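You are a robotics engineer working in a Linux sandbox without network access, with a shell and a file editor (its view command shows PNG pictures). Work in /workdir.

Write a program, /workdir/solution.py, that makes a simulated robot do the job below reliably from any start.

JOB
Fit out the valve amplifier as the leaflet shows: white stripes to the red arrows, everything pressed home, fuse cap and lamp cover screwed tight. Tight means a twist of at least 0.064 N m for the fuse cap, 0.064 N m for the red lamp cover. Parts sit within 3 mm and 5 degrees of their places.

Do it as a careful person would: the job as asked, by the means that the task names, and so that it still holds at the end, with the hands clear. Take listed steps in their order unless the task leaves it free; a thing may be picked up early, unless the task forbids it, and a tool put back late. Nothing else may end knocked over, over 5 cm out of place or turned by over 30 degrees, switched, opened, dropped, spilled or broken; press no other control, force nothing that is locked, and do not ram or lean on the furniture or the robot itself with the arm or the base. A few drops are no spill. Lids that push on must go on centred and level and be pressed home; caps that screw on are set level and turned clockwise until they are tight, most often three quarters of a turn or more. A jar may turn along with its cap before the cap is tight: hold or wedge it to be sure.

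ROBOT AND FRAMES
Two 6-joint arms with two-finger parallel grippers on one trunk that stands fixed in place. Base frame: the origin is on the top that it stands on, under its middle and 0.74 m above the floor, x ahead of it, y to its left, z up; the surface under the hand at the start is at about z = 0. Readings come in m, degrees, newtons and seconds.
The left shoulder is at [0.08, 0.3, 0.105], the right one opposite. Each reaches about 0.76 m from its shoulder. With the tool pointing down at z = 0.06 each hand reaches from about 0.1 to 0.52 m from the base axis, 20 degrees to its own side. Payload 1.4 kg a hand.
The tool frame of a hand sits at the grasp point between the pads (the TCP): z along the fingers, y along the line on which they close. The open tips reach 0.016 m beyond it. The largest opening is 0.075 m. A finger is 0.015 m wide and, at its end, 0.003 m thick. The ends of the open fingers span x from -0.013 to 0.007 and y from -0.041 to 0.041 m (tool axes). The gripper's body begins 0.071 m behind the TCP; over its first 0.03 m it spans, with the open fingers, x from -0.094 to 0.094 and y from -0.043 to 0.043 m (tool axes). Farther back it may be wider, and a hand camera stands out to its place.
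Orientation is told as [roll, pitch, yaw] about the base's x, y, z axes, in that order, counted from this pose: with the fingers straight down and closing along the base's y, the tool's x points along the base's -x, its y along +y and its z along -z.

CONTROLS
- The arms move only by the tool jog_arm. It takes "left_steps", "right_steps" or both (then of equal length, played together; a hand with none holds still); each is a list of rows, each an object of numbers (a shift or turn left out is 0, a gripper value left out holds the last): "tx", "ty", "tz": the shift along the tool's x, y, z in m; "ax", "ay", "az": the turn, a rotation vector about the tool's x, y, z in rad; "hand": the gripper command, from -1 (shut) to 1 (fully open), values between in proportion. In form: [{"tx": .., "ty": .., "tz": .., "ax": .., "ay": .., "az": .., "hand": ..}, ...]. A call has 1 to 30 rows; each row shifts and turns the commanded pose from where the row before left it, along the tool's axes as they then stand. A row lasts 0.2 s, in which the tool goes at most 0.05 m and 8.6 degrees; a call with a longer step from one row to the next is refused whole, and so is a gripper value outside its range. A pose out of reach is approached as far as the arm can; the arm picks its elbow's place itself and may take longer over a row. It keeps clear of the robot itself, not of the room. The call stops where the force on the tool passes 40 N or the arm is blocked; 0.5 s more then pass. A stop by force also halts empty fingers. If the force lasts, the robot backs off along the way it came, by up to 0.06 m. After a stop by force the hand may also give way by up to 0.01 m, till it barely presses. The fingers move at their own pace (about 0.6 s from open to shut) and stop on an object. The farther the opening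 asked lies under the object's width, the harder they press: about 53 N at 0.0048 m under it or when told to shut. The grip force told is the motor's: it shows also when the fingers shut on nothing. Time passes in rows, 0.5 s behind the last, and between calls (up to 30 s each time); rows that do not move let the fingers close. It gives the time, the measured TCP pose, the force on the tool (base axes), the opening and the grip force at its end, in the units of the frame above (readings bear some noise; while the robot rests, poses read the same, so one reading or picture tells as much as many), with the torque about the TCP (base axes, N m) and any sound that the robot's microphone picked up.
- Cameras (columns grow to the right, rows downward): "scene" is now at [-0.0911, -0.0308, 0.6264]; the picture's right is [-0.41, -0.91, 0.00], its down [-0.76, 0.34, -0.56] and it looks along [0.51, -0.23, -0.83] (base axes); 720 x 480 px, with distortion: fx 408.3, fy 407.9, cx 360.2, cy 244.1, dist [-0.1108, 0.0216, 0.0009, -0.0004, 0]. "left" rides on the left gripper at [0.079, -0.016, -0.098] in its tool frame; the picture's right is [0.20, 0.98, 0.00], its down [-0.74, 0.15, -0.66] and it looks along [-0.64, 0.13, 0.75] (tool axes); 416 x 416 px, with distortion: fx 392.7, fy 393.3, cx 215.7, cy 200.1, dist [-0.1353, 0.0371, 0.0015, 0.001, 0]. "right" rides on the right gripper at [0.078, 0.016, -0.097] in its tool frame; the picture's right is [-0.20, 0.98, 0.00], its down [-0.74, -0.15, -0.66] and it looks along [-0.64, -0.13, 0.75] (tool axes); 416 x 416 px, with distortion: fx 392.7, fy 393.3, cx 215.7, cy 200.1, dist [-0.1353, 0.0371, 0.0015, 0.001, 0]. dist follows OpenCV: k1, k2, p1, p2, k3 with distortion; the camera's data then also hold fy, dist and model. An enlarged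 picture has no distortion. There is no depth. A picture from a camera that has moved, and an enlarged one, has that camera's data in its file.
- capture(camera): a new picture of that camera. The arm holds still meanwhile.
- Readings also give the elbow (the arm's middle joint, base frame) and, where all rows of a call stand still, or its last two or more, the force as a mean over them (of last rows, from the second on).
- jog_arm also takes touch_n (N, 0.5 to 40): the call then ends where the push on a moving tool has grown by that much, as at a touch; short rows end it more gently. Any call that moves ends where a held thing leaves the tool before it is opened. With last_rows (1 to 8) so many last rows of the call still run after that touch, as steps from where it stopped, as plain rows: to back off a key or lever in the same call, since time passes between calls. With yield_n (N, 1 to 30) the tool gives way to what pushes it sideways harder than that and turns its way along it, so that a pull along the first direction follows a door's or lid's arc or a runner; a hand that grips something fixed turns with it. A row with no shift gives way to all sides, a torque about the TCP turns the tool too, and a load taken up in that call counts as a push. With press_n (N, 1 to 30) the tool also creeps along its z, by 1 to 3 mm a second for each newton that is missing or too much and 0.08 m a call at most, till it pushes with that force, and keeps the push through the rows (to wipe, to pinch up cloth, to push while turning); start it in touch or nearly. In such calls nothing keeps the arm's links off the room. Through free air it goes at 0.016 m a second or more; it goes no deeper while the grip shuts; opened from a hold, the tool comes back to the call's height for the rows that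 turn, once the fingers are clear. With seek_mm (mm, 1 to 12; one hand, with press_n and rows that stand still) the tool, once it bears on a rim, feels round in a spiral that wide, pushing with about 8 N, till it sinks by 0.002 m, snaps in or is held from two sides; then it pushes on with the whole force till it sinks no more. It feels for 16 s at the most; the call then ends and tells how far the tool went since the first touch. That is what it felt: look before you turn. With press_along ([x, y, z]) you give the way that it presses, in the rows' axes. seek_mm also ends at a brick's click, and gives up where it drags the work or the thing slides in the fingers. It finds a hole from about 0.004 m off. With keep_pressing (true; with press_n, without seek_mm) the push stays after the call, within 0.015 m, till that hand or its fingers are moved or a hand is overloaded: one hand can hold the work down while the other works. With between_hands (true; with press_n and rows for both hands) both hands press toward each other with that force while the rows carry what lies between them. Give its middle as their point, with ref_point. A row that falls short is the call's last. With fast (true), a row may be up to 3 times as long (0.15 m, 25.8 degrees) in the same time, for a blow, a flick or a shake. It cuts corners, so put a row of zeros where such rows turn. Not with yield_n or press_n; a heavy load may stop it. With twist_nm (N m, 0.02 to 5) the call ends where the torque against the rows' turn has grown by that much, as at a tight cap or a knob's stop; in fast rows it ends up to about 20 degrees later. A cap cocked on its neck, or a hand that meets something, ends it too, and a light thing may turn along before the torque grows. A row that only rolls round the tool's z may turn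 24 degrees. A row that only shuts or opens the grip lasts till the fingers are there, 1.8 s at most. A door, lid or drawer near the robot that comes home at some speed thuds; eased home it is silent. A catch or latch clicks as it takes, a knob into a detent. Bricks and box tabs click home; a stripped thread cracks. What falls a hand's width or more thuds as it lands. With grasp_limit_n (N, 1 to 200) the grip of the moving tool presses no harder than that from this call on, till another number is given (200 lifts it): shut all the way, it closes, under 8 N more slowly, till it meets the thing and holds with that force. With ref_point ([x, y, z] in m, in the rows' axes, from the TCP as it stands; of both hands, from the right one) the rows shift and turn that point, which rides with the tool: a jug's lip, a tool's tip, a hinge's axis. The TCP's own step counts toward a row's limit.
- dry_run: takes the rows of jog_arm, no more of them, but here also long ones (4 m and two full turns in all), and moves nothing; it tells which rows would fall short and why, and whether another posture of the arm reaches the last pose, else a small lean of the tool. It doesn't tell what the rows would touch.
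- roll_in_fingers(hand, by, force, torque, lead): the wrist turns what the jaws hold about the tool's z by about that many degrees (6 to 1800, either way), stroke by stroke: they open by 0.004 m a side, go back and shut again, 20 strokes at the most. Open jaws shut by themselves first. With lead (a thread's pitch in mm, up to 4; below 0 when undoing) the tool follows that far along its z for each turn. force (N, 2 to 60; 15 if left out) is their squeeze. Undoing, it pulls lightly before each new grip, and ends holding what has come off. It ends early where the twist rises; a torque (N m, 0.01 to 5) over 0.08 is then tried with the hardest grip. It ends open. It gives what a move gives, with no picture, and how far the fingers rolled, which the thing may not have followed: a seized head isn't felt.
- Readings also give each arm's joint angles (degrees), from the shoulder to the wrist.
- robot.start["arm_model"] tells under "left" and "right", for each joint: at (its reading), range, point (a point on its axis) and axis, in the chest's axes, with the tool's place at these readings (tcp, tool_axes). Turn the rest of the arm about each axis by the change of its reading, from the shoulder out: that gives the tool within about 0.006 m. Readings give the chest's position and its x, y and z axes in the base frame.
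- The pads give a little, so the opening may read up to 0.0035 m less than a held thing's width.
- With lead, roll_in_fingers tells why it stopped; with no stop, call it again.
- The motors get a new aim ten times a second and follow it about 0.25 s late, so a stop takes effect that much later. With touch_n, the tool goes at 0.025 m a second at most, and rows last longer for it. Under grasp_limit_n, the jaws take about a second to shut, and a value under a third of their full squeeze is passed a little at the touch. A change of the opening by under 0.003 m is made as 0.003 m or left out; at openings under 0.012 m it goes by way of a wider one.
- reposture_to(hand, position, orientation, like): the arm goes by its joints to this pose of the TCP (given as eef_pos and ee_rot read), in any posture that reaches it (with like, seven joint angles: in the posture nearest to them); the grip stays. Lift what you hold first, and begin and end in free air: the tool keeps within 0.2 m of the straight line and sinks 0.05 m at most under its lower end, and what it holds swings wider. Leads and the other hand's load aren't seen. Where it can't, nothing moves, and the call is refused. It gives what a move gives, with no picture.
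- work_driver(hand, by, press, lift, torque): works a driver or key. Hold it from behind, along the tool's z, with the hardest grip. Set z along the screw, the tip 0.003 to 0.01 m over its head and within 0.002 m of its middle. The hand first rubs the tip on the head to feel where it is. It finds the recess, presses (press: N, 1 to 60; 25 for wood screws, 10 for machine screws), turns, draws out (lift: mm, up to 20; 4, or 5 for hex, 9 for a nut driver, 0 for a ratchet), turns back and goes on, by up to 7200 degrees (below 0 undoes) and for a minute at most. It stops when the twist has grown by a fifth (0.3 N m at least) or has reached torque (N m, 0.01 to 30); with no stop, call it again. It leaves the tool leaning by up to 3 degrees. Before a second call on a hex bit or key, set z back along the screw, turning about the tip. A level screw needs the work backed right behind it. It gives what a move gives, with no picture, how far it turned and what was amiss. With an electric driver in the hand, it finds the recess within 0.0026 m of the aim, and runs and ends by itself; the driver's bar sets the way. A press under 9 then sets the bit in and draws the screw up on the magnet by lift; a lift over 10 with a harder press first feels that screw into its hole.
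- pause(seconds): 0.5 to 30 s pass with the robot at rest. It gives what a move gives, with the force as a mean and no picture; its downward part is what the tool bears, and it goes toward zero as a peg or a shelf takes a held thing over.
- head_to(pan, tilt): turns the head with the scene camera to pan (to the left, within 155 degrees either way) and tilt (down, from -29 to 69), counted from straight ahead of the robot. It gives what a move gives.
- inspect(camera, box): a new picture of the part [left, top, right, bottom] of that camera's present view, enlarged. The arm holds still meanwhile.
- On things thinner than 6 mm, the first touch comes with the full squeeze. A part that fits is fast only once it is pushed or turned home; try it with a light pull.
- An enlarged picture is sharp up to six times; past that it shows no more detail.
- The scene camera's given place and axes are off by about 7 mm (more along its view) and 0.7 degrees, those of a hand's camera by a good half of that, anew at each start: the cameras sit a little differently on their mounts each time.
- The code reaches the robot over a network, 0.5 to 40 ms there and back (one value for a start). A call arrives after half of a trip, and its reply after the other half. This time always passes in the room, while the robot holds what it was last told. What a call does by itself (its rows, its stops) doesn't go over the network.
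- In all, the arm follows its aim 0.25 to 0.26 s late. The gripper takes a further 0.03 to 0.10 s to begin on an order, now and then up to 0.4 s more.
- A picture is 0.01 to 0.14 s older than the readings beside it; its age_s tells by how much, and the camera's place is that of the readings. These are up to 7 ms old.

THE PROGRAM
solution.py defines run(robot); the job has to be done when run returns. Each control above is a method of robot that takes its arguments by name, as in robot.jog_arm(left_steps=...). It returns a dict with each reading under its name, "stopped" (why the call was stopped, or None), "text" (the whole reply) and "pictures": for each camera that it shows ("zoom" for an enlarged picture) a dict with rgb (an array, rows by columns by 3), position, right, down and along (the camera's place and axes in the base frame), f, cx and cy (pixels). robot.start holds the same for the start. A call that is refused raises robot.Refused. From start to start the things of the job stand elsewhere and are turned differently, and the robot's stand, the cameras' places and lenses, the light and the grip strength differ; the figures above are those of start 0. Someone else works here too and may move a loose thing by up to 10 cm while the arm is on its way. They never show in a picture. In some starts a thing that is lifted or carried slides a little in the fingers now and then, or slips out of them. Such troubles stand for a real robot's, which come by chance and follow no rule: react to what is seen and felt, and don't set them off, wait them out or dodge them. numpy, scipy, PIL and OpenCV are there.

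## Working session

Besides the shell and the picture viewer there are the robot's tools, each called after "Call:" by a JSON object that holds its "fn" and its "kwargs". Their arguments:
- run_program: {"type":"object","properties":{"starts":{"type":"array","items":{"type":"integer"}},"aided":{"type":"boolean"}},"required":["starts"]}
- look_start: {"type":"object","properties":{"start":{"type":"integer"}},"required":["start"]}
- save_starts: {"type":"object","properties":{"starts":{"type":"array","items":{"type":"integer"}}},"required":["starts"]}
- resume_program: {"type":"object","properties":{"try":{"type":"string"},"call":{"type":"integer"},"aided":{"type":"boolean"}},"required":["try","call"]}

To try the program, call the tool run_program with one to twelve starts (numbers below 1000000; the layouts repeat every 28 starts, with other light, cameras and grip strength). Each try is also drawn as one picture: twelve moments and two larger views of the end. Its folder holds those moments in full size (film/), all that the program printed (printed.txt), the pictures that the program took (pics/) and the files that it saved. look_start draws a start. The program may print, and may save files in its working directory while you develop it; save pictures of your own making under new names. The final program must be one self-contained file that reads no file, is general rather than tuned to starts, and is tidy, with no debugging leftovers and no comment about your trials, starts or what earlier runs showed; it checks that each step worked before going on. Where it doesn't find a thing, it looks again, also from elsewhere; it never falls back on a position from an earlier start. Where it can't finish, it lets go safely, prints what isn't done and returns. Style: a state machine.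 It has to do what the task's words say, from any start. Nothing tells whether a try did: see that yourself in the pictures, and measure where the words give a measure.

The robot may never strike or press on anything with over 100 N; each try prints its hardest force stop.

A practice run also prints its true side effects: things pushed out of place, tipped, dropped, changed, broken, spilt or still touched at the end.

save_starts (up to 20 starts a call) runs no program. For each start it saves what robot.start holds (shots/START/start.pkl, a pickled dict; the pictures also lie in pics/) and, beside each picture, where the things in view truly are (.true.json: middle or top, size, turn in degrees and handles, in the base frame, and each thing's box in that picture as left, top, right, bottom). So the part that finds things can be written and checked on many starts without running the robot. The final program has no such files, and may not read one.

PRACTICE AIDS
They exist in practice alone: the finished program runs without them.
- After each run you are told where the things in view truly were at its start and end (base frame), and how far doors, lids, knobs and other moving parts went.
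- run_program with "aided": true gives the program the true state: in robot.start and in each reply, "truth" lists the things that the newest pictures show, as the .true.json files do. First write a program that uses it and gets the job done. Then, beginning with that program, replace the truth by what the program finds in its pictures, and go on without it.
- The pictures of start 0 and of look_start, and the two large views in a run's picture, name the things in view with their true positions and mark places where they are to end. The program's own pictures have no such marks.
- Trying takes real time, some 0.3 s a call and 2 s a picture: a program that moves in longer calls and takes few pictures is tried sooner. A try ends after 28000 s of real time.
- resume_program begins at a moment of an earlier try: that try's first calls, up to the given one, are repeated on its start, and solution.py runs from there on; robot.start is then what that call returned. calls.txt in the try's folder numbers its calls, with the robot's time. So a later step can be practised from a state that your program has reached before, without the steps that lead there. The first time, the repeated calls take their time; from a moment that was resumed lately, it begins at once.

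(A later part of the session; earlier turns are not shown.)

```bash
cd /workdir; cut -c1-190 runs/025_start0/log.txt | grep -v -E "^ *[0-9]+ (approach|grasp|set_down|insert|confirm) cpu| level | take w| rack n" | awk '$1>=847' | grep -v "twist" | head -170
```

```text
 847    lower -> True foot [-2.  74.6 57. ] aim [-2. 74. 57.]
 849    push 9 foot [-2.9 73.5 55.9] F [2.8 1.3 8.6]
 850    push 18 foot [-3.5 72.  54.6] F [-1.1 -0.3 17. ]
 851    push 20 foot [-3.5 72.  54.5] F [ 0.6  0.2 19.8]
 853    ! jog_arm heard: snap | stops so far: 1
 853    push 24 foot [-4.6 71.6 51.6] F [ 0.3 -0.4 19.8]
 856    CONFIRM #105 valve shield q 0.74 d [ 0.  -0.6 -1.4] tilt 0.4 err [-0.5  0.   2. ] tyaw 54/-45 ttilt 0 
 856 choose cpu 2.0 === valve shield at [ 132.8 -295.3   25.1] stands 0 may_seat 1 cost 3.5 right
 861    check #106 q 0.78 moved [2.4 1.7 1.4] stripe 0 or 1 err [ 1.7 -0.6  1.3] tyaw -74/14 ttilt 91
 864    check #107 q 0.73 moved [ 0.2  0.2 -1. ] stripe 0 or 1 err [ 1.9 -0.3  0.3] tyaw -74/14 ttilt 91
 868    inhand #108 q 0.74 reg 0 stripe 1 d [ 0.1 -0.9  1. ] [-1.  -0.7  0. ] foot [  95.4 -299.6   55.6] err [2.  0.3 0.5] tyaw -76/13 ttilt 90
 873 carry cpu 0.1 -> lay [-211.4 -322.4   17.5] toolz [-23.4  -0.6 -97.2]
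 873    inhand #109 q 0.65 reg 0 stripe 1 d [-0.2 -0.1  0.3] [-0.  0. -0.] foot [-209.2 -321.4   38.3] err [-1.7 -5.   4.1] tyaw 98/-179 ttilt 92
 878 choose cpu 2.2 === valve shield at [-246.4 -322.6   17.5] stands 0 may_seat 1 cost 1.9 right
 882    check #110 q 0.67 moved [-0.3  1.6  2.1] stripe 0 or 1 err [-3.2 -3.8  2.3] tyaw 90/180 ttilt 90
 885    check #111 q 0.88 moved [1.8 0.2 1.5] stripe 0 or 1 err [-1.4 -3.6  3.4] tyaw 90/180 ttilt 90
 890    inhand #112 q 0.66 reg 0 stripe 1 d [-0.1 -0.2  0.3] [-0.6 -0.3  0. ] foot [-229.9 -318.4   44.6] err [-1.4 -3.5  4.2] tyaw 91/180 ttilt 90
 895 carry cpu 0.5 -> SEAT [-2. 12. 57.] toolz [ 73.5  19.2 -65.1]
 895    inhand #113 q 0.70 reg 0 stripe 1 d [ 0.4  0.2 -0.6] [-0.3  0.2 -0. ] foot [ -2.7  12.8 134.3] err [ 0.5 -0.2 -0.7] tyaw -148/106 ttilt 1
 902    lower -> True foot [-2.3 12.  58.2] aim [-2. 12. 57.]
 904    push 9 foot [-3.5 11.6 55. ] F [ 4. -1.  5.]
 905    ! jog_arm right hand out of reach, approached as far as the arm can: row 3 (row 3: the arm would meet the robot's body; short by 0.007 m and 1.0 degrees) | stops so far: 1
 905      rows [[2, -29, 151, 24, 81, -8], [2, -28, 153, 28, 82, -9]]
 906 TROUBLE in insert : a pose is out of the right arm's reach
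 908 recover cpu 0.0 
 911 carry cpu 0.4 -> stand [-246.4 -322.6    0. ] toolz [ 72.2 -19.5 -66.3]
 911    inhand #114 q 0.76 reg 0 stripe 1 d [ 0.1 -0.1  0.2] [ 0.1 -0.  -0. ] foot [-246.7 -322.5   20.3] err [ 0.2 -3.4  4.3] tyaw -178/76 ttilt 1
 916 choose cpu 1.8 === valve shield at [-246.4 -322.6   35. ] stands 1 may_seat 1 cost 0.6 right
 920    check #115 q 0.66 moved [0.6 0.3 4.6] stripe 0 or 1 err [-0.  -3.9  4.6] tyaw -179/76 ttilt 0
 926    inhand #116 q 0.70 reg 0 stripe 1 d [-0.8  1.   0.9] [0.1 0.8 0. ] foot [-254.8 -319.4   34.2] err [ 0.2 -3.   5.1] tyaw -179/76 ttilt 0
 929 carry cpu 0.2 -> SEAT [-2. 12. 57.] toolz [ 28.2   1.1 -95.9]
 929    inhand #117 q 0.76 reg 0 stripe 1 d [ 0.   0.5 -0. ] [ 0.  -0.1 -0. ] foot [ -2.   10.3 135. ] err [-0.6 -0.7 -0. ] tyaw 180/75 ttilt 0
 936    lower -> True foot [-1.8 12.4 55.9] aim [-2. 12. 57.]
 938    push 9 foot [-2.4 11.9 55.4] F [-0.9 -0.3  7.2]
 939    push 18 foot [-3.1 11.1 54.6] F [ 0.2  0.5 16.1]
 940    push 20 foot [-3.3 11.1 54.3] F [-0.7  0.8 18.4]
 942    push 24 foot [-4.1 11.2 51.7] F [-1.4 -1.2 19. ]
 943    ! jog_arm heard: snap | stops so far: 1
 943    push 28 foot [-6.2 10.9 49. ] F [-2.  -0.1 22.3]
 946    CONFIRM #118 valve shield q 0.68 d [ 0.2 -0.3 -1.8] tilt 0.2 err [-0.5  0.   2. ] tyaw -179/75 ttilt 0 
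 946 choose cpu 0.9 === valve shield at [   3.3 -427.    19.9] stands 0 may_seat 1 cost 3.8 right
 951    check #119 q 0.74 moved [ 2.  -2.  -0.6] stripe 0 or 1 err [ 2.  -3.9  1.4] tyaw -149/-66 ttilt 90
 954    check #120 q 0.70 moved [-1.3  0.   1. ] stripe 0 or 1 err [ 0.7 -3.9  2.1] tyaw -149/-66 ttilt 90
 959    inhand #121 q 0.58 reg 0 stripe 1 d [-0.2  0.2  0.8] [-0.4  0.6 -0. ] foot [ -10.8 -387.2   48.8] err [ 1.3 -3.   2.8] tyaw -57/-66 ttilt 91
 965 carry cpu 0.6 -> lay [-166.7  372.4   17.5] toolz [ 13.2  21.6 -96.7]
 965    inhand #122 q 0.64 reg 0 stripe 1 d [-0.   0.1  0.3] [-0. -0.  0.] foot [-166.5  373.1   39.6] err [-0.6  1.5  2.8] tyaw -28/60 ttilt 90
 970 choose cpu 0.9 === valve shield at [-149.3  402.8   17.5] stands 0 may_seat 1 cost 1.9 left
 972    check #123 q 0.65 moved [-2.6 -0.5  2.6] stripe 0 or 1 err [-3.5  1.4  2.2] tyaw -30/60 ttilt 90
 979    check #124 q 0.87 moved [ 2.5 -1.4 -2.5] stripe 0 or 1 err [-0.8 -0.1 -0.4] tyaw -30/60 ttilt 90
 984    inhand #125 q 0.64 reg 0 stripe 1 d [-0.5 -0.5  0.2] [-0.2 -0.   0. ] foot [-155.9  390.3   42.9] err [-0.   0.6 -0.1] tyaw -29/60 ttilt 90
 989 carry cpu 0.2 -> SEAT [ -2. 136.  57.] toolz [ 19.7 -73.6 -64.8]
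 989    inhand #126 q 0.77 reg 0 stripe 1 d [ 0.6 -0.1  0.2] [0.2 0.  0. ] foot [ -3.2 137.  134.8] err [ 1.3  0.8 -0.2] tyaw 118/29 ttilt 0
 996    lower -> True foot [ -0.3 136.8  58.7] aim [ -2. 136.  57.]
 997    push 9 foot [ -1.2 138.2  56.4] F [ 0.9 -0.9  9.3]
 999    ! jog_arm stops so far: 2 | stopped in row 4 (left hand): the arm was blocked; the commanded pose is now the measured one
 999 TROUBLE in insert : the left arm has stopped: stopped in row 4 (left hand): the arm was blocked; the commanded pose is now the measured one
1001 recover cpu 0.0 
1005 carry cpu 0.1 -> stand [-149.3  402.8    0. ] toolz [ 73.1  21.9 -64.7]
1005    inhand #127 q 0.77 reg 0 stripe 1 d [-0.1  0.3 -0.3] [ 0.2 -0.  -0. ] foot [-153.2  407.7   21.4] err [-2.2 -1.3  1.4] tyaw -152/119 ttilt 2
1006    inhand #128 q 0.81 reg 0 stripe 1 d [ 0.1  0.1 -0.2] [0.4 0.1 0. ] foot [-150.   403.5   19.8] err [-2.3 -2.5  0.8] tyaw -152/119 ttilt 1
1010 choose cpu 1.0 === valve shield at [-149.3  402.8   35. ] stands 1 may_seat 1 cost 0.6 right
1017    check #129 q 0.62 moved [-2.5  4.7  4.2] stripe 0 or 1 err [-3.8  0.1  4.2] tyaw -151/119 ttilt 0
1018    check #130 q 0.67 moved [1.7 0.7 0.5] stripe 0 or 1 err [-2.2  0.2  4. ] tyaw -151/119 ttilt 0
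1024    inhand #131 q 0.60 reg 0 stripe 1 d [-0.  -0.1  0. ] [-0.2  0.2 -0. ] foot [-154.5  397.    32.6] err [-3.4 -0.2  3.6] tyaw -151/120 ttilt 1
1026 carry cpu 0.1 -> SEAT [ -2. 136.  57.] toolz [ 23.9  14.5 -96. ]
1026    inhand #132 q 0.70 reg 0 stripe 1 d [-0.1  0.4 -0.2] [0.1 0.1 0. ] foot [ -0.4 136.  133.6] err [-0.9  0.  -0.4] tyaw 165/75 ttilt 1
1035    lower -> True foot [ -2.8 136.6  57.1] aim [ -2. 136.  57.]
1036    push 9 foot [ -3.2 135.6  55.9] F [-2.2  0.5  4.9]
1038    push 18 foot [ -3.3 135.2  54.8] F [ 1.6  1.8 17.4]
1039    push 20 foot [ -3.5 135.3  54.5] F [-0.6  0.8 18.4]
1040    ! jog_arm heard: snap | stops so far: 2
1040    push 24 foot [ -4.5 134.7  53.3] F [-1.   0.6 20.1]
1044    CONFIRM #133 valve shield q 0.61 d [-1.3  0.2 -1.7] tilt 0.4 err [-0.5  0.   2. ] tyaw 165/75 ttilt 0 
1044 choose cpu 0.2 === white fuse at [ -57.7 -252.3   23.9] stands 1 may_seat 1 cost 0.8 right
1048    check #134 q 0.75 moved [ 1.9 -1.5  0. ] stripe 0 or 1 err [ 1.6 -2.9 -0. ] tyaw -86/-0 ttilt 0
1051    check #135 q 0.74 moved [-0.9  1.  -0.5] stripe 0 or 1 err [ 0.9 -1.9 -0.6] tyaw -86/-0 ttilt 0
1056    inhand #136 q 0.80 reg 0 stripe 1 d [ 0.1  0.  -0.2] [0.  0.1 0. ] foot [ -54.5 -253.3   29.3] err [ 1.4 -0.4 -0.7] tyaw -87/-0 ttilt 1
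1059 carry cpu 0.2 -> SEAT [-63.7 -86.   63. ] toolz [ 13.4  -3.4 -99. ]
1059    inhand #137 q 0.77 reg 5 stripe 1 d [-0.1  0.  -0.3] [ 0.  -0.1 -0. ] foot [-60.6 -81.8 101. ] err [ 2.  -0.9 -2. ] tyaw -162/-75 ttilt 1
1059    holder [-63.2 -85.7  55.5] d [0.5 0.3 0. ]
1060    inhand #138 q 0.74 reg 5 stripe 1 d [0.2 0.1 0.3] [-0.1 -0.   0. ] foot [-60.3 -83.7 100. ] err [ 2.3 -0.7 -2. ] tyaw -162/-75 ttilt 0
1060    holder [-63.2 -86.   55.5] d [ 0.  -0.3  0. ]
1066    push 4.0 foot [-47.1 -87.6  72.8] F [ 0.5 -0.4 -0.1]
1068    slide [ 1.  -0.3  0. ] -> True foot [-44.6 -86.9  64.4] aim [-63.2 -86.   63. ]
1071    CONFIRM #139 white fuse q 0.32 d [-0.6  0.4 -6.8] tilt 2.1 err [-17.7  -1.9   8. ] tyaw -161/-75 ttilt 0 
1071 choose cpu 0.5 === pilot bulb at [-159.6  -81.2   12.2] stands 1 may_seat 1 cost 0.8 right
1074    check #140 q 0.88 moved [0.2 2.6 0.3] stripe 0 or 1 err [-0.1 -1.1 -0.5] tyaw -17/180 ttilt 0
1076    check #141 q 0.85 moved [ 0.7 -0.2  0.4] stripe 0 or 1 err [ 0.4 -1.2 -0.2] tyaw -17/180 ttilt 0
1081    inhand #142 q 0.76 reg 0 stripe 1 d [-0.8  0.4 -0. ] [0.4 1.9 0. ] foot [-160.5  -80.5   32.9] err [ 1.4 -0.6 -0.1] tyaw -17/-180 ttilt 2
1085 carry cpu 0.2 -> SEAT [ -63.7 -148.    57. ] toolz [  4.7  -8.9 -99.5]
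1085    inhand #143 q 0.70 reg 0 stripe 1 d [-0.1  0.3  0.6] [0.2 0.2 0. ] foot [ -61.8 -143.7   91.7] err [ 0.8 -2.7 -0.3] tyaw -121/76 ttilt 4
1085    holder [ -62.8 -150.4   55.5] d [ 0.8 -2.4  0. ]
1086    inhand #144 q 0.69 reg 0 stripe 1 d [ 0.4 -0.4 -0.3] [-0.2  0.3 -0. ] foot [ -58.6 -147.9   90.6] err [ 0.8 -0.8 -0.4] tyaw -121/76 ttilt 4
1086    holder [ -62.3 -149.1   55.5] d [0.5 1.3 0. ]
1092    push 4.0 foot [ -58.6 -151.4   68. ] F [-1.3 -1.1  2.5]
1092    slide [ 0.3 -1.   0. ] -> False foot [ -58.6 -151.4   68. ] aim [ -62.3 -149.1   57. ]
1092    inhand #145 q 0.77 reg 0 stripe 1 d [2.  0.9 1. ] [ 0.5 -2.6 -0. ] foot [ -59.  -149.3   69. ] err [ 0.4 -0.9 -0. ] tyaw -121/76 ttilt 4
1092    holder [ -62.6 -149.6   55.5] d [-0.3 -0.6  0. ]
1098    push 4.0 foot [ -61.2 -141.7   68.9] F [-1.  -0.2  4.3]
1098    slide [-0.3  1.  -0. ] -> False foot [ -61.2 -141.7   68.9] aim [ -62.6 -149.6   57. ]
1098    inhand #146 q 0.78 reg 0 stripe 1 d [-1.4 -0.9  0.1] [-1.2  2.8 -0. ] foot [ -60.6 -143.3   69. ] err [ 0.8 -1.8 -0. ] tyaw -120/76 ttilt 2
1098    holder [ -62.5 -149.6   55.5] d [0.1 0.  0. ]
1104    push 4.0 foot [ -56.7 -146.9   69.1] F [-1.4  0.4  3.2]
1104    slide [ 1.   0.3 -0. ] -> False foot [ -56.7 -146.9   69.1] aim [ -62.5 -149.6   57. ]
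1104    inhand #147 q 0.77 reg 0 stripe 1 d [ 0.3 -0.2  0.1] [-0.7  1.7 -0. ] foot [ -56.5 -146.6   69.2] err [ 0.9 -1.2  0.2] tyaw -120/77 ttilt 5
1104    holder [ -62.3 -149.7   55.5] d [ 0.2 -0.1  0. ]
1110    push 4.0 foot [ -62.1 -150.1   60.7] F [-1.5  0.6  0.9]
1111    slide [-1.  -0.3  0. ] -> True foot [ -61.4 -149.8   60. ] aim [ -62.3 -149.7   57. ]
1112    push 5 foot [ -61.9 -150.    58.8] F [-0.3 -0.9  3.1]
1115    CONFIRM #148 pilot bulb q 0.84 d [-0.2  0.1  1. ] tilt 2.1 err [ 1.2 -1.1  0. ] tyaw -119/76 ttilt 0 
1115 choose cpu 1.8 === fuse cap at [ 269.5 -382.     8.1] stands 1 may_seat 1 cost 9.4 right
1120    check #149 q 0.80 moved [ 0.5  0.8 -1.1] stripe 0 or 1 err [ 1.5 -2.2 -2. ] tyaw 76/-180 ttilt 0
1124    check #150 q 0.79 moved [ 0.9 -0.5  0.8] stripe 0 or 1 err [ 2.5 -2.6 -1.2] tyaw 76/180 ttilt 0
1129    inhand #151 q 0.57 reg 0 stripe 1 d [ 0.3 -0.7  1.2] [-1.5 -0.7  0. ] foot [ 256.9 -359.7   19.6] err [ 2.5 -1.   0.6] tyaw 76/-180 ttilt 0
1133 carry cpu 0.3 -> SEAT [-63.7 -86.   78. ] toolz [ 54.   53.5 -65. ]
1133    inhand #152 q 0.75 reg 0 stripe 1 d [ 0.3 -0.2 -0.9] [ 0.2 -0.6 -0. ] foot [-61.6 -84.4 109.1] err [ 0.9 -0.3  0.1] tyaw 171/-84 ttilt 2
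1133    holder [-63.9 -87.2  55.5] d [-0.2 -1.2  0. ]
1139    lower -> True foot [-64.1 -88.2  79.8] aim [-63.9 -87.2  78. ]
1143    CONFIRM #153 fuse cap q 0.49 d [-0.4 -0.1 -2.2] tilt 1.7 err [ 1.6  0.8 -1. ] tyaw 167/-84 ttilt 16 
1143 choose cpu 0.0 
1146    CONFIRM #154 fuse cap q 0.38 d [-1.3  0.4 -0. ] tilt 2.5 err [ 1.6  0.8 -1. ] tyaw 167/-84 ttilt 16 
1200    CONFIRM #155 fuse cap q 0.69 d [ 0.9 -1.3 -2. ] tilt 0.0 err [-0.4 -1.2  2. ] tyaw 137/-84 ttilt 0 
1200 fasten cpu 1.0 
1200 choose cpu 1.1 === red lamp cover at [-211.7 -121.7   10.3] stands 0 may_seat 1 cost 8.8 right
1204    check #156 q 0.70 moved [-0.9 -1.1 -0.1] stripe 0 or 1 err [-2.  -3.3  1.2] tyaw 22/18 ttilt 95
1204    would not reach right [3.9]
1208    check #157 q 0.55 moved [1.  0.3 1.2] stripe 0 or 1 err [-1.3 -2.4  2.2] tyaw 22/22 ttilt 95
1213    inhand #158 q 0.56 reg 0 stripe 1 d [ 1.1 -2.2  0.4] [-6.  -2.2  0.1] foot [-218.8 -130.9   44.7] err [-0.6 -1.7  1.4] tyaw 51/19 ttilt 96
1216 carry cpu 0.3 -> lay [-260.7  202.4   12. ] toolz [ -6.1   1.1 -99.8]
1216    inhand #159 q 0.56 reg 0 stripe 1 d [-0.3  0.1  0.1] [ 0.1 -0.1 -0. ] foot [-258.7  201.1   34.3] err [-1.9  1.1  2.7] tyaw 60/-0 ttilt 101
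1221 choose cpu 1.0 === red lamp cover at [-248.5  202.4    9.5] stands 0 may_seat 1 cost 6.2 right
1224    check #160 q 0.49 moved [ 0.4 -1.3 -0.6] stripe 0 or 1 err [-1.6 -0.3  0.9] tyaw 81/-2 ttilt 94
1226    check #161 q 0.78 moved [-1.  -0.   0.4] stripe 0 or 1 err [-2.5  0.   2. ] tyaw 81/-1 ttilt 94
1230    inhand #162 q 0.95 reg 0 stripe 1 d [-0.1 -1.3  0.9] [-3.8  0.4 -0. ] foot [-254.6  202.4   43.8] err [-1.7 -0.3  0.6] tyaw 80/1 ttilt 95
1235 carry cpu 0.8 -> SEAT [ -63.7 -148.    66. ] toolz [ 83.1   0.7 -55.7]
1235    inhand #163 q 0.86 reg 0 stripe 1 d [ 0.4 -0.1 -1.1] [ 0.1 -0.  -0. ] foot [ -61.9 -148.6  102. ] err [ 2.6 -0.6  0.5] tyaw 157/77 ttilt 0
1235    holder [ -60.3 -148.8   55.5] d [ 3.4 -0.8  0. ]
1245    lower -> True foot [ -57.3 -150.8   69.6] aim [ -60.3 -148.8   66. ]
1246    push 4 foot [ -57.3 -150.3   69.6] F [-4.1 -1.   6.5]
1247    push 8 foot [ -58.  -149.8   67. ] F [-3.5 -0.6  8.8]
1250    CONFIRM #164 red lamp cover q 0.75 d [-2.3 -0.5  1.1] tilt 0.1 err [ 3.2 -0.8 -0.5] tyaw 155/77 ttilt 0 
1250 choose cpu 0.0 
1254    CONFIRM #165 red lamp cover q 0.71 d [-2.9 -0.6  2.7] tilt 4.2 err [ 3.2 -0.8 -0.5] tyaw 155/77 ttilt 0 
1289    CONFIRM #166 red lamp cover q 0.73 d [-2.6  0.3  1.2] tilt 3.7 err [ 3.2 -0.8  1.5] tyaw -12/77 ttilt 0 
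1289 fasten cpu 0.8 
1289 choose cpu 3.8 === cream knob at [-152.  -286.6    9.3] stands 1 may_seat 1 cost 0.5 right
1294    ! jog_arm right hand out of reach, approached as far as the arm can: row 3 (row 3: joint 4 at its end (1 is at the shoulder); short by 0.004 m and 1.0 degrees) | stops so far: 2
1294      rows [[-30, -5, 105, 72, 103, 37], [-41, 10, 93, 85, 109, 28]]
1295 TROUBLE in approach : a pose is out of the right arm's reach
1295 recover cpu 0.0 
1295 search cpu 0.0 [] unseen 317
1295 choose cpu 3.3 === cream knob at [-238.7 -190.1    9.3] stands 1 may_seat 1 cost 0.5 right
1300    check #167 q 0.78 moved [-1.1 -0.5  0.3] stripe 0 or 1 err [-3.3 -4.6  0.6] tyaw -35/180 ttilt 0
1303    check #168 q 0.73 moved [ 0.7 -0.5  0.2] stripe 0 or 1 err [-2.7 -5.1  0.7] tyaw -35/180 ttilt 0
1308    inhand #169 q 0.92 reg 0 stripe 1 d [ 0.3 -0.1  0.8] [-0.2 -0.2  0. ] foot [-239.  -186.1   34.9] err [-1.4 -4.1  2.4] tyaw -36/180 ttilt 0
1314 carry cpu 0.3 -> SEAT [-63.5 150.   59. ] toolz [ -6.4  11.3 -99.2]
1314    inhand #170 q 0.85 reg 11 stripe 1 d [-0.1 -0.1 -0.2] [ 0.1 -0.1 -0. ] foot [-62.  149.5  82.1] err [-0.5  0.5 -0.4] tyaw -156/59 ttilt 1
1314    holder [-64.1 150.5  55.5] d [-0.6  0.5  0. ]
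1320    push 4.0 foot [-65.7 151.3  60.4] F [1.  0.  0.7]
1320    slide [-0.5  0.9  0. ] -> True foot [-64.7 151.3  59.8] aim [-64.1 150.5  59. ]
1322    push 9 foot [-65.  151.   59.1] F [-0.5  0.4  7.7]
1323    ! jog_arm heard: snap | stops so far: 2
1323    push 18 foot [-65.1 150.9  57.5] F [ 1.7  2.8 16.1]
1326    CONFIRM #171 cream knob q 0.90 d [-0.1  0.4 -0.5] tilt 0.4 err [-0.6  0.5 -0.5] tyaw -156/59 ttilt 0 
1326 choose cpu 3.1 === cream knob at [  53.1 -285.    15.9] stands 1 may_seat 1 cost 0.8 right
1334    check #172 q 0.79 moved [-0.6 -1.9  0.2] stripe 0 or 1 err [ 1.1 -1.9 -0.9] tyaw 74/-180 ttilt 0
1336    check #173 q 0.82 moved [-0.6  1.2 -0. ] stripe 0 or 1 err [ 0.5 -0.6 -0.9] tyaw 74/180 ttilt 0
1341    inhand #174 q 0.69 reg 0 stripe 1 d [-0.4 -0.6  0.3] [-0.1 -0.8  0. ] foot [  48.3 -285.4   38.1] err [ 1.  -0.4  0.6] tyaw 64/-180 ttilt 1
1345 carry cpu 0.7 -> SEAT [-63.5  98.   59. ] toolz [ -2.7  14.8 -98.9]
1345    inhand #175 q 0.84 reg 9 stripe 1 d [ 0.1  0.3 -0.2] [ 0.1 -0.2 -0. ] foot [-65.4  99.8  82.4] err [ 0.1  0.7 -0.1] tyaw 124/-120 ttilt 1
```

```bash
cd /workdir; cut -c1-200 runs/025_start1/log.txt | grep -E "choose|TROUBLE|CONFIRM|!|push|lower|stir|slide|MISTAK|GIVE|carry|holder" | awk '$1<=900' | grep -v "heard: snap" | cut -c1-170 | head -190
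```

```text
 114 choose cpu 0.7 === blue capacitor at [142.7 104.7  16.5] stands 0 may_seat 0 cost 4.1 right
 134 carry cpu 0.6 -> lay [-143.5 -376.8   17. ] toolz [ 18.3  -0.8 -98.3]
 139 choose cpu 1.2 === valve shield at [144.1  14.6  17.9] stands 0 may_seat 0 cost 3.1 right
 155 carry cpu 0.3 -> lay [-222.4 -299.5   17.5] toolz [ 18.8   0.3 -98.2]
 160 choose cpu 2.7 === tall valve at [-178.1  367.4   15.4] stands 0 may_seat 1 cost 3.0 left
 183 carry cpu 0.5 -> hole [-70.8 259.4   8. ] toolz [-48.7 -50.8 -71.1]
 190    push 4.0 foot [-74.8 257.5  14.3] F [ 1.  -2.   4.4]
 191    slide [ 0.7  0.7 -0. ] -> False foot [-76.8 254.9  15.3] aim [-73.8 256.3   8. ]
 197    push 4.0 foot [-81.4 251.2  10.9] F [-0.1 -1.1  1.1]
 198    slide [-0.7 -0.7  0. ] -> True foot [-81.5 250.3  10.1] aim [-74.1 255.9   8. ]
 201 choose cpu 2.5 === tall valve at [-73.8 256.3  58. ] stands 1 may_seat 1 cost 0.7 right
 218 carry cpu 0.2 -> SEAT [62. 96. 45.] toolz [ 13.1   1.4 -99.1]
 218    holder [62.1 96.4 55.5] d [0.1 0.4 0. ]
 227    lower -> True foot [62.4 96.6 46.6] aim [62.1 96.4 45. ]
 228    push 9 foot [62.3 96.  45.7] F [-0.3  0.   7. ]
 229    push 18 foot [62.2 95.4 44.8] F [-1.4  0.6 15.6]
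 231    push 26 foot [61.7 95.6 43.2] F [-0.2 -0.2 22.2]
 234    CONFIRM #18 tall valve q 0.53 d [-0.4 -0.4 -0.3] tilt 0.3 err [-0.4  0.4  0. ] tyaw -87/-178 ttilt 0 stripe 1 1.5 TRUEYAW -89.0
 234 choose cpu 1.9 === tall valve at [193.9 310.   15.7] stands 0 may_seat 1 cost 9.2 right
 255 carry cpu 0.1 -> lay [-43.2 445.8  16. ] toolz [ 55.3  32.3 -76.8]
 260 choose cpu 0.6 === tall valve at [-87.2 422.   16. ] stands 0 may_seat 1 cost 2.4 left
 278 carry cpu 0.1 -> hole [-74.1 255.9   8. ] toolz [-39.  -71.  -58.7]
 284    push 4.0 foot [-75.4 257.4   7.4] F [-2.1  0.4  2.2]
 285    slide [-0.5 -0.9  0. ] -> True foot [-76.5 256.1   7.4] aim [-74.1 255.9   8. ]
 288 choose cpu 0.6 === tall valve at [-74.1 255.9  58. ] stands 1 may_seat 1 cost 0.7 right
 304 carry cpu 0.2 -> SEAT [62. 34. 45.] toolz [ 13.1  -3.2 -99.1]
 304    holder [62.  34.  55.5] d [0. 0. 0.]
 310    lower -> True foot [62.1 33.5 52.6] aim [62. 34. 45.]
 311    push 9 foot [61.7 32.2 46.3] F [1.6 0.8 5.4]
 312    push 18 foot [61.2 32.2 45.2] F [ 0.   1.1 17. ]
 314    push 26 foot [60.8 32.2 43.3] F [-1.5  0.7 23.1]
 317    ! jog_arm heard: pop
 317    CONFIRM #30 tall valve q 0.48 d [-0.3  0.3  0.5] tilt 0.4 err [-0.5  0.  -1. ] tyaw -78/-178 ttilt 0 stripe 1 11.4 TRUEYAW -80.0
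 317 choose cpu 0.4 === rectifier valve at [171.7 239.1  17.3] stands 0 may_seat 1 cost 3.1 left
 335 carry cpu 0.1 -> hole [-73.2 262.1   8. ] toolz [-40.6 -76.  -50.8]
 343    push 4.0 foot [-78.7 256.3  17.8] F [-2.1 -0.5  2. ]
 344    slide [-0.5 -0.9  0. ] -> False foot [-80.9 251.7  18.2] aim [-73.2 262.1   8. ]
 350    push 4.0 foot [-69.6 260.6  18.4] F [-0.2 -0.5  4.4]
 350    slide [ 0.9 -0.5  0. ] -> False foot [-69.6 260.6  18.4] aim [-73.2 262.1   8. ]
 356    push 4.0 foot [-73.6 264.5   8.9] F [-0.9 -1.4  2.9]
 356    slide [-0.9  0.5  0. ] -> True foot [-73.  263.5   9.5] aim [-73.2 262.1   8. ]
 360 choose cpu 0.5 === rectifier valve at [-73.2 262.1  64. ] stands 1 may_seat 1 cost 0.9 right
 376 carry cpu 0.5 -> SEAT [ 62. -32.  45.] toolz [ 12.1   0.5 -99.3]
 376    holder [ 61.6 -33.1  55.5] d [-0.4 -1.1  0. ]
 386    lower -> True foot [ 61.8 -32.8  46.3] aim [ 61.6 -33.1  45. ]
 387    push 9 foot [ 61.4 -32.4  45.8] F [-1.3  1.   8.3]
 388    push 18 foot [ 60.9 -32.3  45.3] F [-1.9  0.7 15.5]
 390    push 26 foot [ 60.  -32.3  43.8] F [-1.1  0.  23.1]
 393    CONFIRM #42 rectifier valve q 0.62 d [-0.8  0.9 -0.1] tilt 0.3 err [-0.9 -1.1  1. ] tyaw -88/-178 ttilt 0 stripe 1 -0.3 TRUEYAW -90.0
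 393 choose cpu 1.5 === blue capacitor at [-184.5 -375.6   17. ] stands 0 may_seat 1 cost 2.3 right
 415 carry cpu 1.4 -> hole [-74.9 262.7   8. ] toolz [ 35.9  66.3 -65.7]
 424    push 4.0 foot [-67.6 261.8  22.1] F [0.3 1.  4.1]
 424    slide [ 0.5  0.9 -0. ] -> False foot [-67.6 261.8  22.1] aim [-67.3 264.6   8. ]
 430    push 4.0 foot [-73.2 258.4  12.6] F [1.2 2.7 0.6]
 431    slide [-0.5 -0.9  0. ] -> True foot [-72.2 260.4  11.5] aim [-69.3 265.7   8. ]
 434 choose cpu 1.7 === blue capacitor at [-67.3 264.6  49. ] stands 1 may_seat 1 cost 0.6 right
 447 carry cpu 0.3 -> SEAT [ -2. -62.  45.] toolz [ 11.4   5.  -99.2]
 447    holder [ -2.  -62.2  55.5] d [ 0.  -0.2  0. ]
 457    lower -> True foot [ -2.1 -62.7  47.5] aim [ -2.  -62.2  45. ]
 458    push 9 foot [ -2.4 -62.8  47.2] F [-0.4  0.3  8.4]
 459    push 18 foot [ -2.5 -62.   46.3] F [ 0.6  0.4 16.4]
 461    push 26 foot [ -3.8 -61.6  44.4] F [ 0.2  0.1 23.5]
 464    CONFIRM #53 blue capacitor q 0.58 d [-1.1 -0.3  1.6] tilt 0.8 err [-0.5 -0.2  0. ] tyaw -87/-178 ttilt 0 stripe 1 -0.3 TRUEYAW -89.0
 464 choose cpu 0.7 === blue capacitor at [ 11.6 402.5  17.4] stands 0 may_seat 1 cost 3.6 right
 483 carry cpu 0.8 -> lay [-168.5 -376.1   17. ] toolz [-26.    0.1 -96.6]
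 489 choose cpu 0.8 === blue capacitor at [-209.5 -374.9   17. ] stands 0 may_seat 1 cost 2.1 right
 510 carry cpu 1.7 -> hole [-73.9 258.6   8. ] toolz [ 17.   73.7 -65.4]
 517    push 4.0 foot [-74.6 258.5  11.3] F [0.5 0.4 3.4]
 518    slide [ 0.2  1.  -0. ] -> True foot [-74.3 259.9  12. ] aim [-73.9 258.6   8. ]
 520 choose cpu 0.8 === blue capacitor at [-73.9 258.6  49. ] stands 1 may_seat 1 cost 0.4 right
 534 carry cpu 0.7 -> SEAT [  -2. -124.   45.] toolz [ 11.5  -0.8 -99.3]
 534    holder [  -3.  -123.9   55.5] d [-1.   0.1  0. ]
 539    lower -> True foot [  -2.9 -123.6   47. ] aim [  -3.  -123.9   45. ]
 541    push 9 foot [  -3.2 -123.6   46.7] F [ 0.9 -0.3 10. ]
 542    push 18 foot [  -3.9 -123.3   45.1] F [-0.4  0.5 16.3]
 545    CONFIRM #66 blue capacitor q 0.63 d [-1.6  0.2  1.2] tilt 1.2 err [-1.5  0.1  0. ] tyaw -88/-178 ttilt 0 stripe 1 -0.0 TRUEYAW -90.0
 545 choose cpu 2.1 === short valve at [-168.1  103.3   14.3] stands 0 may_seat 1 cost 2.5 right
 565 carry cpu 0.6 -> hole [-73.1 258.    8. ] toolz [ 20.2  84.9 -48.8]
 571    push 4.0 foot [-73.2 257.4  10.4] F [-0.4 -1.2  4.9]
 572    slide [ 0.2  1.  -0. ] -> True foot [-71.3 258.4  11. ] aim [-73.1 258.    8. ]
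 575 choose cpu 2.4 === short valve at [-73.1 258.   46. ] stands 1 may_seat 1 cost 0.5 right
 588 carry cpu 0.1 -> SEAT [ -2. 136.  45.] toolz [ 28.   -1.2 -96. ]
 588    holder [ -2.2 135.9  55.5] d [-0.2 -0.1  0. ]
 598    push 6.0 foot [ -1.8 136.1  45.7] F [-0.6 -0.5  1.9]
 599    stir 3.5 from 58.4 foot [ -1.8 136.6  46.2]
 599    lower -> True foot [ -1.8 136.6  46.2] aim [ -2.2 135.9  45. ]
 601    push 9 foot [ -2.1 136.3  45.1] F [-0.6  0.7  7.1]
 602    push 18 foot [ -2.5 135.7  43.5] F [-1.4 -1.1 15.4]
 605    CONFIRM #74 short valve q 0.56 d [-1.1  0.3  0.6] tilt 0.2 err [-0.7 -0.1  0. ] tyaw -87/-178 ttilt 0 stripe 1 0.7 TRUEYAW -89.0
 605 choose cpu 1.6 === short valve at [-219.9  227.6   13.1] stands 0 may_seat 1 cost 3.3 left
 624 carry cpu 0.2 -> hole [-73.9 256.4   8. ] toolz [ 82.9  26.5 -49.3]
 632    push 4.0 foot [-74.6 256.3   7.8] F [-0.4  3.1  4.9]
 632    slide [ 1.   0.3 -0. ] -> True foot [-74.5 256.3   8.7] aim [-75.4 254.6   8. ]
 635 choose cpu 1.8 === short valve at [-75.4 254.6  46. ] stands 1 may_seat 1 cost 0.7 right
 653 carry cpu 0.2 -> SEAT [-2. 74. 45.] toolz [ 12.7   7.3 -98.9]
 653    holder [-1.9 73.7 55.5] d [ 0.2 -0.3  0. ]
 654    holder [-1.9 73.7 55.5] d [-0.1  0.1  0. ]
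 660    lower -> True foot [-1.2 74.9 44.8] aim [-1.9 73.7 45. ]
 661    push 9 foot [-1.3 74.5 44.2] F [1.3 0.5 7.9]
 662    push 18 foot [-1.7 74.5 43.6] F [-0.4  0.3 16.8]
 663    push 26 foot [-2.  74.2 42.3] F [-0.9 -1.1 22.7]
 667    CONFIRM #84 short valve q 0.53 d [-0.6 -0.3  0.2] tilt 0.1 err [-0.4 -0.3  0. ] tyaw -87/-178 ttilt 0 stripe 1 -0.3 TRUEYAW -89.0
 667 choose cpu 0.8 === short valve at [-287.7  159.1   15.4] stands 0 may_seat 1 cost 4.0 right
 683 carry cpu 0.8 -> lay [-171.5 -376.    14.8] toolz [  6.1  -0.1 -99.8]
 688 choose cpu 0.9 === short valve at [-209.5 -374.9   14.1] stands 0 may_seat 1 cost 2.6 right
 710 carry cpu 1.8 -> hole [-72.3 255.7   8. ] toolz [ 40.6  76.3 -50.3]
 716    push 4.0 foot [-74.6 258.1  11.3] F [2.  2.6 0.1]
 716    slide [ 0.5  0.9 -0. ] -> True foot [-74.3 260.9  11.8] aim [-72.3 255.7   8. ]
 719 choose cpu 0.9 === short valve at [-72.3 255.7  46. ] stands 1 may_seat 1 cost 0.6 right
 732 carry cpu 0.4 -> SEAT [-2. 12. 45.] toolz [ 11.4   6.8 -99.1]
 732    holder [-2.  11.8 55.5] d [-0.  -0.2  0. ]
 739    lower -> True foot [-0.8 12.3 44. ] aim [-2.  11.8 45. ]
 740    push 9 foot [-1.1 12.8 43.4] F [-0.4  0.4  8.8]
 742    push 18 foot [-1.4 13.1 43. ] F [ 0.  -0.3 17.6]
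 743    push 26 foot [-2.  13.2 41. ] F [-1.4 -0.3 21.9]
 746    CONFIRM #96 short valve q 0.53 d [-0.9  0.4 -0.2] tilt 0.1 err [-0.5 -0.2  0. ] tyaw -87/-178 ttilt 0 stripe 1 -0.2 TRUEYAW -89.0
 746 choose cpu 4.0 === valve shield at [-257.4 -298.6   17.5] stands 0 may_seat 1 cost 2.0 right
 772 carry cpu 1.5 -> SEAT [ -2. 136.  57.] toolz [ 69.  -15.9 -70.6]
 784    lower -> True foot [ -1.7 138.   60. ] aim [ -2. 136.  57.]
 785    push 9 foot [ -3.2 138.5  58.8] F [-1.  -0.5  9.4]
 786    push 18 foot [ -4.5 136.2  56.9] F [-1.3  1.7 19.1]
 787    push 20 foot [ -4.9 135.1  54.5] F [-0.8  0.9 19.5]
 789    push 24 foot [ -6.5 133.7  52. ] F [-0.9  0.1 21.8]
 790    push 28 foot [ -6.9 133.3  51.5] F [-1.   0.  26.9]
 790 TROUBLE in insert : the valve shield does not go home
 797 carry cpu 1.0 -> stand [-258.1 -323.5    0. ] toolz [ 60.7 -35.5 -71.1]
 802 choose cpu 3.8 === valve shield at [-258.1 -323.5   35. ] stands 1 may_seat 1 cost 0.5 right
 817    ! jog_arm right hand out of reach, approached as far as the arm can: row 11 (row 11: joint 4 at its end (1 is at the shoulder); short by 0.012 m and 1.0 degrees)
 818 TROUBLE in carry : a pose is out of the right arm's reach
 820 carry cpu 0.1 -> SEAT [ -2. 136.  57.] toolz [ -1.3  27.7 -96.1]
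 829    lower -> True foot [ -0.4 135.4  59.8] aim [ -2. 136.  57.]
 830    push 9 foot [ -0.5 134.5  59.3] F [-1.2  0.3  6.2]
 831    push 18 foot [ -0.7 134.4  58.5] F [-0.3  0.  16.4]
 833    push 20 foot [ -0.9 134.4  58.3] F [ 0.  -0.6 18.1]
 834    push 24 foot [ -2.  134.2  57.6] F [ 1.4 -0.4 20.9]
 835    push 28 foot [ -3.3 133.1  53.6] F [ 1.9  0.4 24. ]
 835 TROUBLE in insert : the valve shield does not go home
 844 carry cpu 0.5 -> stand [-258.1 -323.5    0. ] toolz [-27.5  -1.6 -96.1]
 851 choose cpu 4.3 === valve shield at [  70.9 -323.1   25.3] stands 0 may_seat 1 cost 3.5 right
 871 carry cpu 0.9 -> lay [-119.5  428.2   17.5] toolz [  9.7  16.6 -98.1]
 878 choose cpu 4.0 === valve shield at [-137.9  398.4   17.5] stands 0 may_seat 1 cost 2.0 left
 899 carry cpu 0.2 -> stand [-167.1  249.1    0. ] toolz [-20.5 -78.5 -58.5]
```

```bash
cd /workdir; cut -c1-200 runs/025_start1/log.txt | awk '$1>=288 && $1<=317'; echo; cut -c1-200 runs/025_start1/log.txt | awk '$1>=772 && $1<=800'; echo; grep -n "heard" runs/025_start*/log.txt | grep -v "heard: snap" | cut -c1-200
```

```text
 288 set_down cpu 0.4 
 288 choose cpu 0.6 === tall valve at [-74.1 255.9  58. ] stands 1 may_seat 1 cost 0.7 right
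 294    rack n 2 d [0.6 6.3] 0.0
 294    check #27 q 0.50 moved [-1.7  3.4  2.4] stripe 0 or 1 err [-0.7  2.6  2.4] tyaw 47/-28 ttilt 0
 294    level 2.4 -> [-0.1 -0.1 -0.3]
 294 approach cpu 0.3 
 298    take w 30.4 miss [0.  0.9 1.1] F [-0.3 -0.3  1.3] g 52.0
 299    inhand #28 q 0.41 reg 0 stripe 1 d [0.7 1.3 2.2] [  2.   -0.7 -13.3] foot [-75.4 258.   31.2] err [0.2 0.9 4.2] tyaw 47/-42 ttilt 2
 299 grasp cpu 0.3 
 304 carry cpu 0.2 -> SEAT [62. 34. 45.] toolz [ 13.1  -3.2 -99.1]
 304    inhand #29 q 0.48 reg 14 stripe 1 d [0.  0.1 0. ] [ 0.1 -0.3  0.4] foot [62.  33.8 70.5] err [-0.4 -0.2  0.5] tyaw -89/-178 ttilt 0
 304    holder [62.  34.  55.5] d [0. 0. 0.]
 310    lower -> True foot [62.1 33.5 52.6] aim [62. 34. 45.]
 311    push 9 foot [61.7 32.2 46.3] F [1.6 0.8 5.4]
 312    push 18 foot [61.2 32.2 45.2] F [ 0.   1.1 17. ]
 314    ! jog_arm heard: snap
 314    push 26 foot [60.8 32.2 43.3] F [-1.5  0.7 23.1]
 317    ! jog_arm heard: pop
 317 insert cpu 0.3 
 317    CONFIRM #30 tall valve q 0.48 d [-0.3  0.3  0.5] tilt 0.4 err [-0.5  0.  -1. ] tyaw -78/-178 ttilt 0 stripe 1 11.4 TRUEYAW -80.0
 317 confirm cpu 0.2 
 317 choose cpu 0.4 === rectifier valve at [171.7 239.1  17.3] stands 0 may_seat 1 cost 3.1 left

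 772 carry cpu 1.5 -> SEAT [ -2. 136.  57.] toolz [ 69.  -15.9 -70.6]
 772    inhand #100 q 0.66 reg 0 stripe 1 d [ 0.3  0.1 -0.3] [-0.2 -0.1  0. ] foot [ -2.4 137.4 134.4] err [ 1.8 -1.6  0.4] tyaw 162/76 ttilt 1
 784    lower -> True foot [ -1.7 138.   60. ] aim [ -2. 136.  57.]
 785    push 9 foot [ -3.2 138.5  58.8] F [-1.  -0.5  9.4]
 786    push 18 foot [ -4.5 136.2  56.9] F [-1.3  1.7 19.1]
 787    push 20 foot [ -4.9 135.1  54.5] F [-0.8  0.9 19.5]
 789    push 24 foot [ -6.5 133.7  52. ] F [-0.9  0.1 21.8]
 790    push 28 foot [ -6.9 133.3  51.5] F [-1.   0.  26.9]
 790 TROUBLE in insert : the valve shield does not go home
 792 recover cpu 0.0 
 797 carry cpu 1.0 -> stand [-258.1 -323.5    0. ] toolz [ 60.7 -35.5 -71.1]
 797    inhand #101 q 0.71 reg 0 stripe 1 d [-0.4  0.3  0.1] [-0.1  0.1 -0. ] foot [-260.4 -325.    21.7] err [-1.8 -0.6  4.7] tyaw 144/59 ttilt 1

runs/025_start1/log.txt:118: 317    ! jog_arm heard: pop
runs/025_start1/log.txt:470: 976    ! jog_arm heard: pop
runs/025_start1/log.txt:513:1055    ! jog_arm heard: pop
runs/025_start18/log.txt:607:1156    ! jog_arm heard: pop | stops so far: 1
runs/025_start18/log.txt:643:1229    ! jog_arm heard: pop | stops so far: 2, the hardest at 40 N | stopped in row 3 (right hand): the force on the tool passed its limit at 40 N (the readings are from 
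```

```bash
cd /workdir; cut -c1-200 runs/025_start1/log.txt | grep -E "TROUBLE|CONFIRM|!|push|lower|stir|slide|MISTAK|GIVE|carry|holder" | awk '$1>900' | cut -c1-170 | head -90
```

```text
 922 carry cpu 0.1 -> SEAT [-2. 74. 57.] toolz [ 23.3  14.7 -96.1]
 931    lower -> True foot [-0.1 74.5 59.1] aim [-2. 74. 57.]
 932    push 9 foot [-0.8 74.4 58.8] F [-1.3  1.2  8.1]
 933    push 18 foot [-1.5 74.3 58.2] F [-2.3  2.1 14.3]
 935    push 20 foot [-1.2 74.2 58.1] F [ 1.1  0.3 17.8]
 936    push 24 foot [-2.2 74.7 56.8] F [-0.8  2.  20.9]
 937    push 28 foot [-3.6 73.9 52.8] F [ 2.1  1.3 24.3]
 937 TROUBLE in insert : the valve shield does not go home
 943 carry cpu 0.5 -> stand [-182.4 -300.7    0. ] toolz [ 26.4   6.6 -96.2]
 960 carry cpu 0.4 -> SEAT [-2. 74. 57.] toolz [ 20.2 -18.6 -96.2]
 970    lower -> True foot [-1.9 73.1 59. ] aim [-2. 74. 57.]
 971    push 9 foot [-2.4 72.8 58.7] F [-0.9  0.   7.7]
 972    push 18 foot [-3.4 73.9 58.3] F [ 2.3  0.9 17.2]
 974    push 20 foot [-3.4 73.5 58.2] F [-0.9  0.3 17.6]
 975    push 24 foot [-4.3 72.6 56.7] F [-0.2 -0.9 22.2]
 976    ! jog_arm heard: pop
 976    push 28 foot [-5.6 72.  53.4] F [ 0.8 -0.4 24.5]
 976 TROUBLE in insert : the valve shield does not go home
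 978    ! jog_arm heard: snap
 980    ! jog_arm right hand out of reach, approached as far as the arm can: row 6 (row 6: joint 4 at its end (1 is at the shoulder); short by 0.027 m and 4.0 degrees)
 981 TROUBLE in carry : a pose is out of the right arm's reach
 984 carry cpu 0.1 -> stand [-182.4 -300.7    0. ] toolz [-23.7 -14.6 -96. ]
1003 carry cpu 0.4 -> SEAT [-2. 12. 57.] toolz [ 15.  -23.  -96.1]
1010    lower -> True foot [-2.3 11.7 58.4] aim [-2. 12. 57.]
1012    push 9 foot [-2.8 11.3 58.2] F [3.1 0.1 9.5]
1013    push 18 foot [-3.3 11.6 57.6] F [ 3.8 -0.3 18.5]
1014    push 20 foot [-3.5 11.9 57.4] F [ 1.1  0.6 19.4]
1016    push 24 foot [-4.1 11.8 55.2] F [ 1.  -1.9 20. ]
1017    push 28 foot [-5.8 11.5 52.8] F [-0.1 -0.3 24.9]
1017 TROUBLE in insert : the valve shield does not go home
1022 carry cpu 0.4 -> stand [-258.1 -323.5    0. ] toolz [ 26.1   6.8 -96.3]
1044 carry cpu 0.2 -> SEAT [-2. 12. 57.] toolz [ 19.6  34.8 -91.7]
1052    lower -> True foot [-0.4 11.2 75.9] aim [-2. 12. 57.]
1054    push 9 foot [-1.2 10.5 76.2] F [-0.7 -0.1  7.6]
1055    ! jog_arm heard: pop
1055    push 18 foot [-7.5  9.1 57.6] F [6.9 1.7 8.9]
1056    push 20 foot [-7.2  9.2 56.7] F [-1.7  0.8 17.5]
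1057    push 24 foot [-8.8  8.9 54.3] F [ 0.5 -0.6 19.7]
1059    push 28 foot [-10.6   8.5  52.3] F [-2.5  1.5 23.5]
1059 TROUBLE in insert : the valve shield does not go home
1066 carry cpu 0.3 -> stand [-182.4 -300.7    0. ] toolz [-28.  -28.2 -91.8]
1089 carry cpu 0.5 -> SEAT [ -2. 136.  57.] toolz [  2.4  13.5 -99.1]
1100    lower -> True foot [ -1.9 135.9  59.6] aim [ -2. 136.  57.]
1101    push 9 foot [ -2.5 136.4  59.3] F [-1.  -0.3  9.2]
1103    push 18 foot [ -3.  136.4  58.5] F [-0.7  0.2 15.8]
1104    push 20 foot [ -3.2 136.4  58.2] F [-1.7 -2.3 17.6]
1105    push 24 foot [ -3.  136.3  58.1] F [-2.4 -0.2 21. ]
1107    push 28 foot [ -4.4 135.   55.2] F [-2.  -0.5 22.9]
1107 TROUBLE in insert : the valve shield does not go home
1115 carry cpu 0.5 -> stand [-182.4 -300.7    0. ] toolz [-10.3  -8.4 -99.1]
1136 carry cpu 0.4 -> SEAT [-2. 74. 57.] toolz [ 28.6   0.2 -95.8]
1148    lower -> True foot [-2.6 73.4 58.5] aim [-2. 74. 57.]
1149    push 9 foot [-3.  73.  58.4] F [0.1 1.3 8.8]
1150    push 18 foot [-3.4 72.4 57.9] F [ 1.   1.1 17.2]
1152    push 20 foot [-3.8 72.7 57.7] F [-2.   0.1 17.4]
1153    push 24 foot [-4.8 72.4 55.8] F [-0.6  0.7 22.6]
1154    push 28 foot [-6.7 72.1 52.7] F [-1.  -0.1 24.8]
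1154 TROUBLE in insert : the valve shield does not go home
1160 carry cpu 0.5 -> stand [-258.1 -323.5    0. ] toolz [ 27.1   5.9 -96.1]
1180 carry cpu 0.5 -> SEAT [-2. 74. 57.] toolz [ 27.6   1.1 -96.1]
1190    lower -> True foot [-0.2 74.7 59.4] aim [-2. 74. 57.]
1192    push 9 foot [-0.7 74.1 59.2] F [-0.9 -0.1  7.6]
1193    push 18 foot [-1.1 73.9 58.5] F [ 2.2  0.4 16.7]
1194    push 20 foot [-0.9 73.7 57.9] F [ 0.7  1.4 18.8]
1196    push 24 foot [-1.7 73.5 55.7] F [ 0.3  0.7 21.7]
1197    push 28 foot [-3.5 72.7 53.1] F [ 1.1  0.3 24.6]
1197 TROUBLE in insert : the valve shield does not go home
1204 carry cpu 0.5 -> stand [-182.4 -300.7    0. ] toolz [-22.7 -14.1 -96.4]
1227 carry cpu 0.7 -> SEAT [-2. 12. 57.] toolz [ 24.8  46.  -85.3]
1236    lower -> True foot [-0.3 12.1 58.2] aim [-2. 12. 57.]
1238    push 9 foot [-1.  11.7 57.6] F [1.7 0.9 7.9]
1239    push 18 foot [-2.2 11.1 56.9] F [ 2.5  0.3 17.8]
1240    push 20 foot [-3.7 11.8 54.7] F [-0.6 -0.8 17. ]
1242    push 24 foot [-5.7 11.3 52.3] F [ 1.8  1.2 20.5]
1243    push 28 foot [-6.2 11.7 51.8] F [ 1.6 -0.1 26.8]
1243 TROUBLE in insert : the valve shield does not go home
1248 carry cpu 0.3 -> stand [-258.1 -323.5    0. ] toolz [ 52.6  -0.6 -85. ]
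1268 carry cpu 0.5 -> SEAT [-2. 12. 57.] toolz [ 61.5   2.3 -78.8]
1276    lower -> True foot [-1.4 10.3 58.7] aim [-2. 12. 57.]
1277    push 9 foot [-2.2 10.4 57.8] F [ 0.   0.6 10.4]
1279    push 18 foot [-4.8 10.8 53.5] F [ 0.7  1.1 17.7]
1280    push 20 foot [-5.2 10.6 52.5] F [-0.5  0.4 19.7]
1281    push 24 foot [-7.  10.8 50.1] F [-0.9 -1.3 23.1]
1282    ! jog_arm right hand out of reach, approached as far as the arm can: row 3 (row 3: the arm would meet the robot's body; short by 0.004 m and 1.0 degrees)
1283 TROUBLE in insert : a pose is out of the right arm's reach
1289 carry cpu 0.5 -> stand [-258.1 -323.5    0. ] toolz [ 61.3   0.6 -79. ]
1311    ! jog_arm right hand out of reach, approached as far as the arm can: row 14 (row 14: joint 4 at its end (1 is at the shoulder); short by 0.019 m and 7.0 degrees)
1312 TROUBLE in carry : a pose is out of the right arm's reach
1315 carry cpu 0.3 -> stand [-215.   325.5    0. ] toolz [-12.7   7.3 -98.9]
1340 carry cpu 0.1 -> SEAT [ -2. 136.  57.] toolz [ 27.2 -43.9 -85.6]
```

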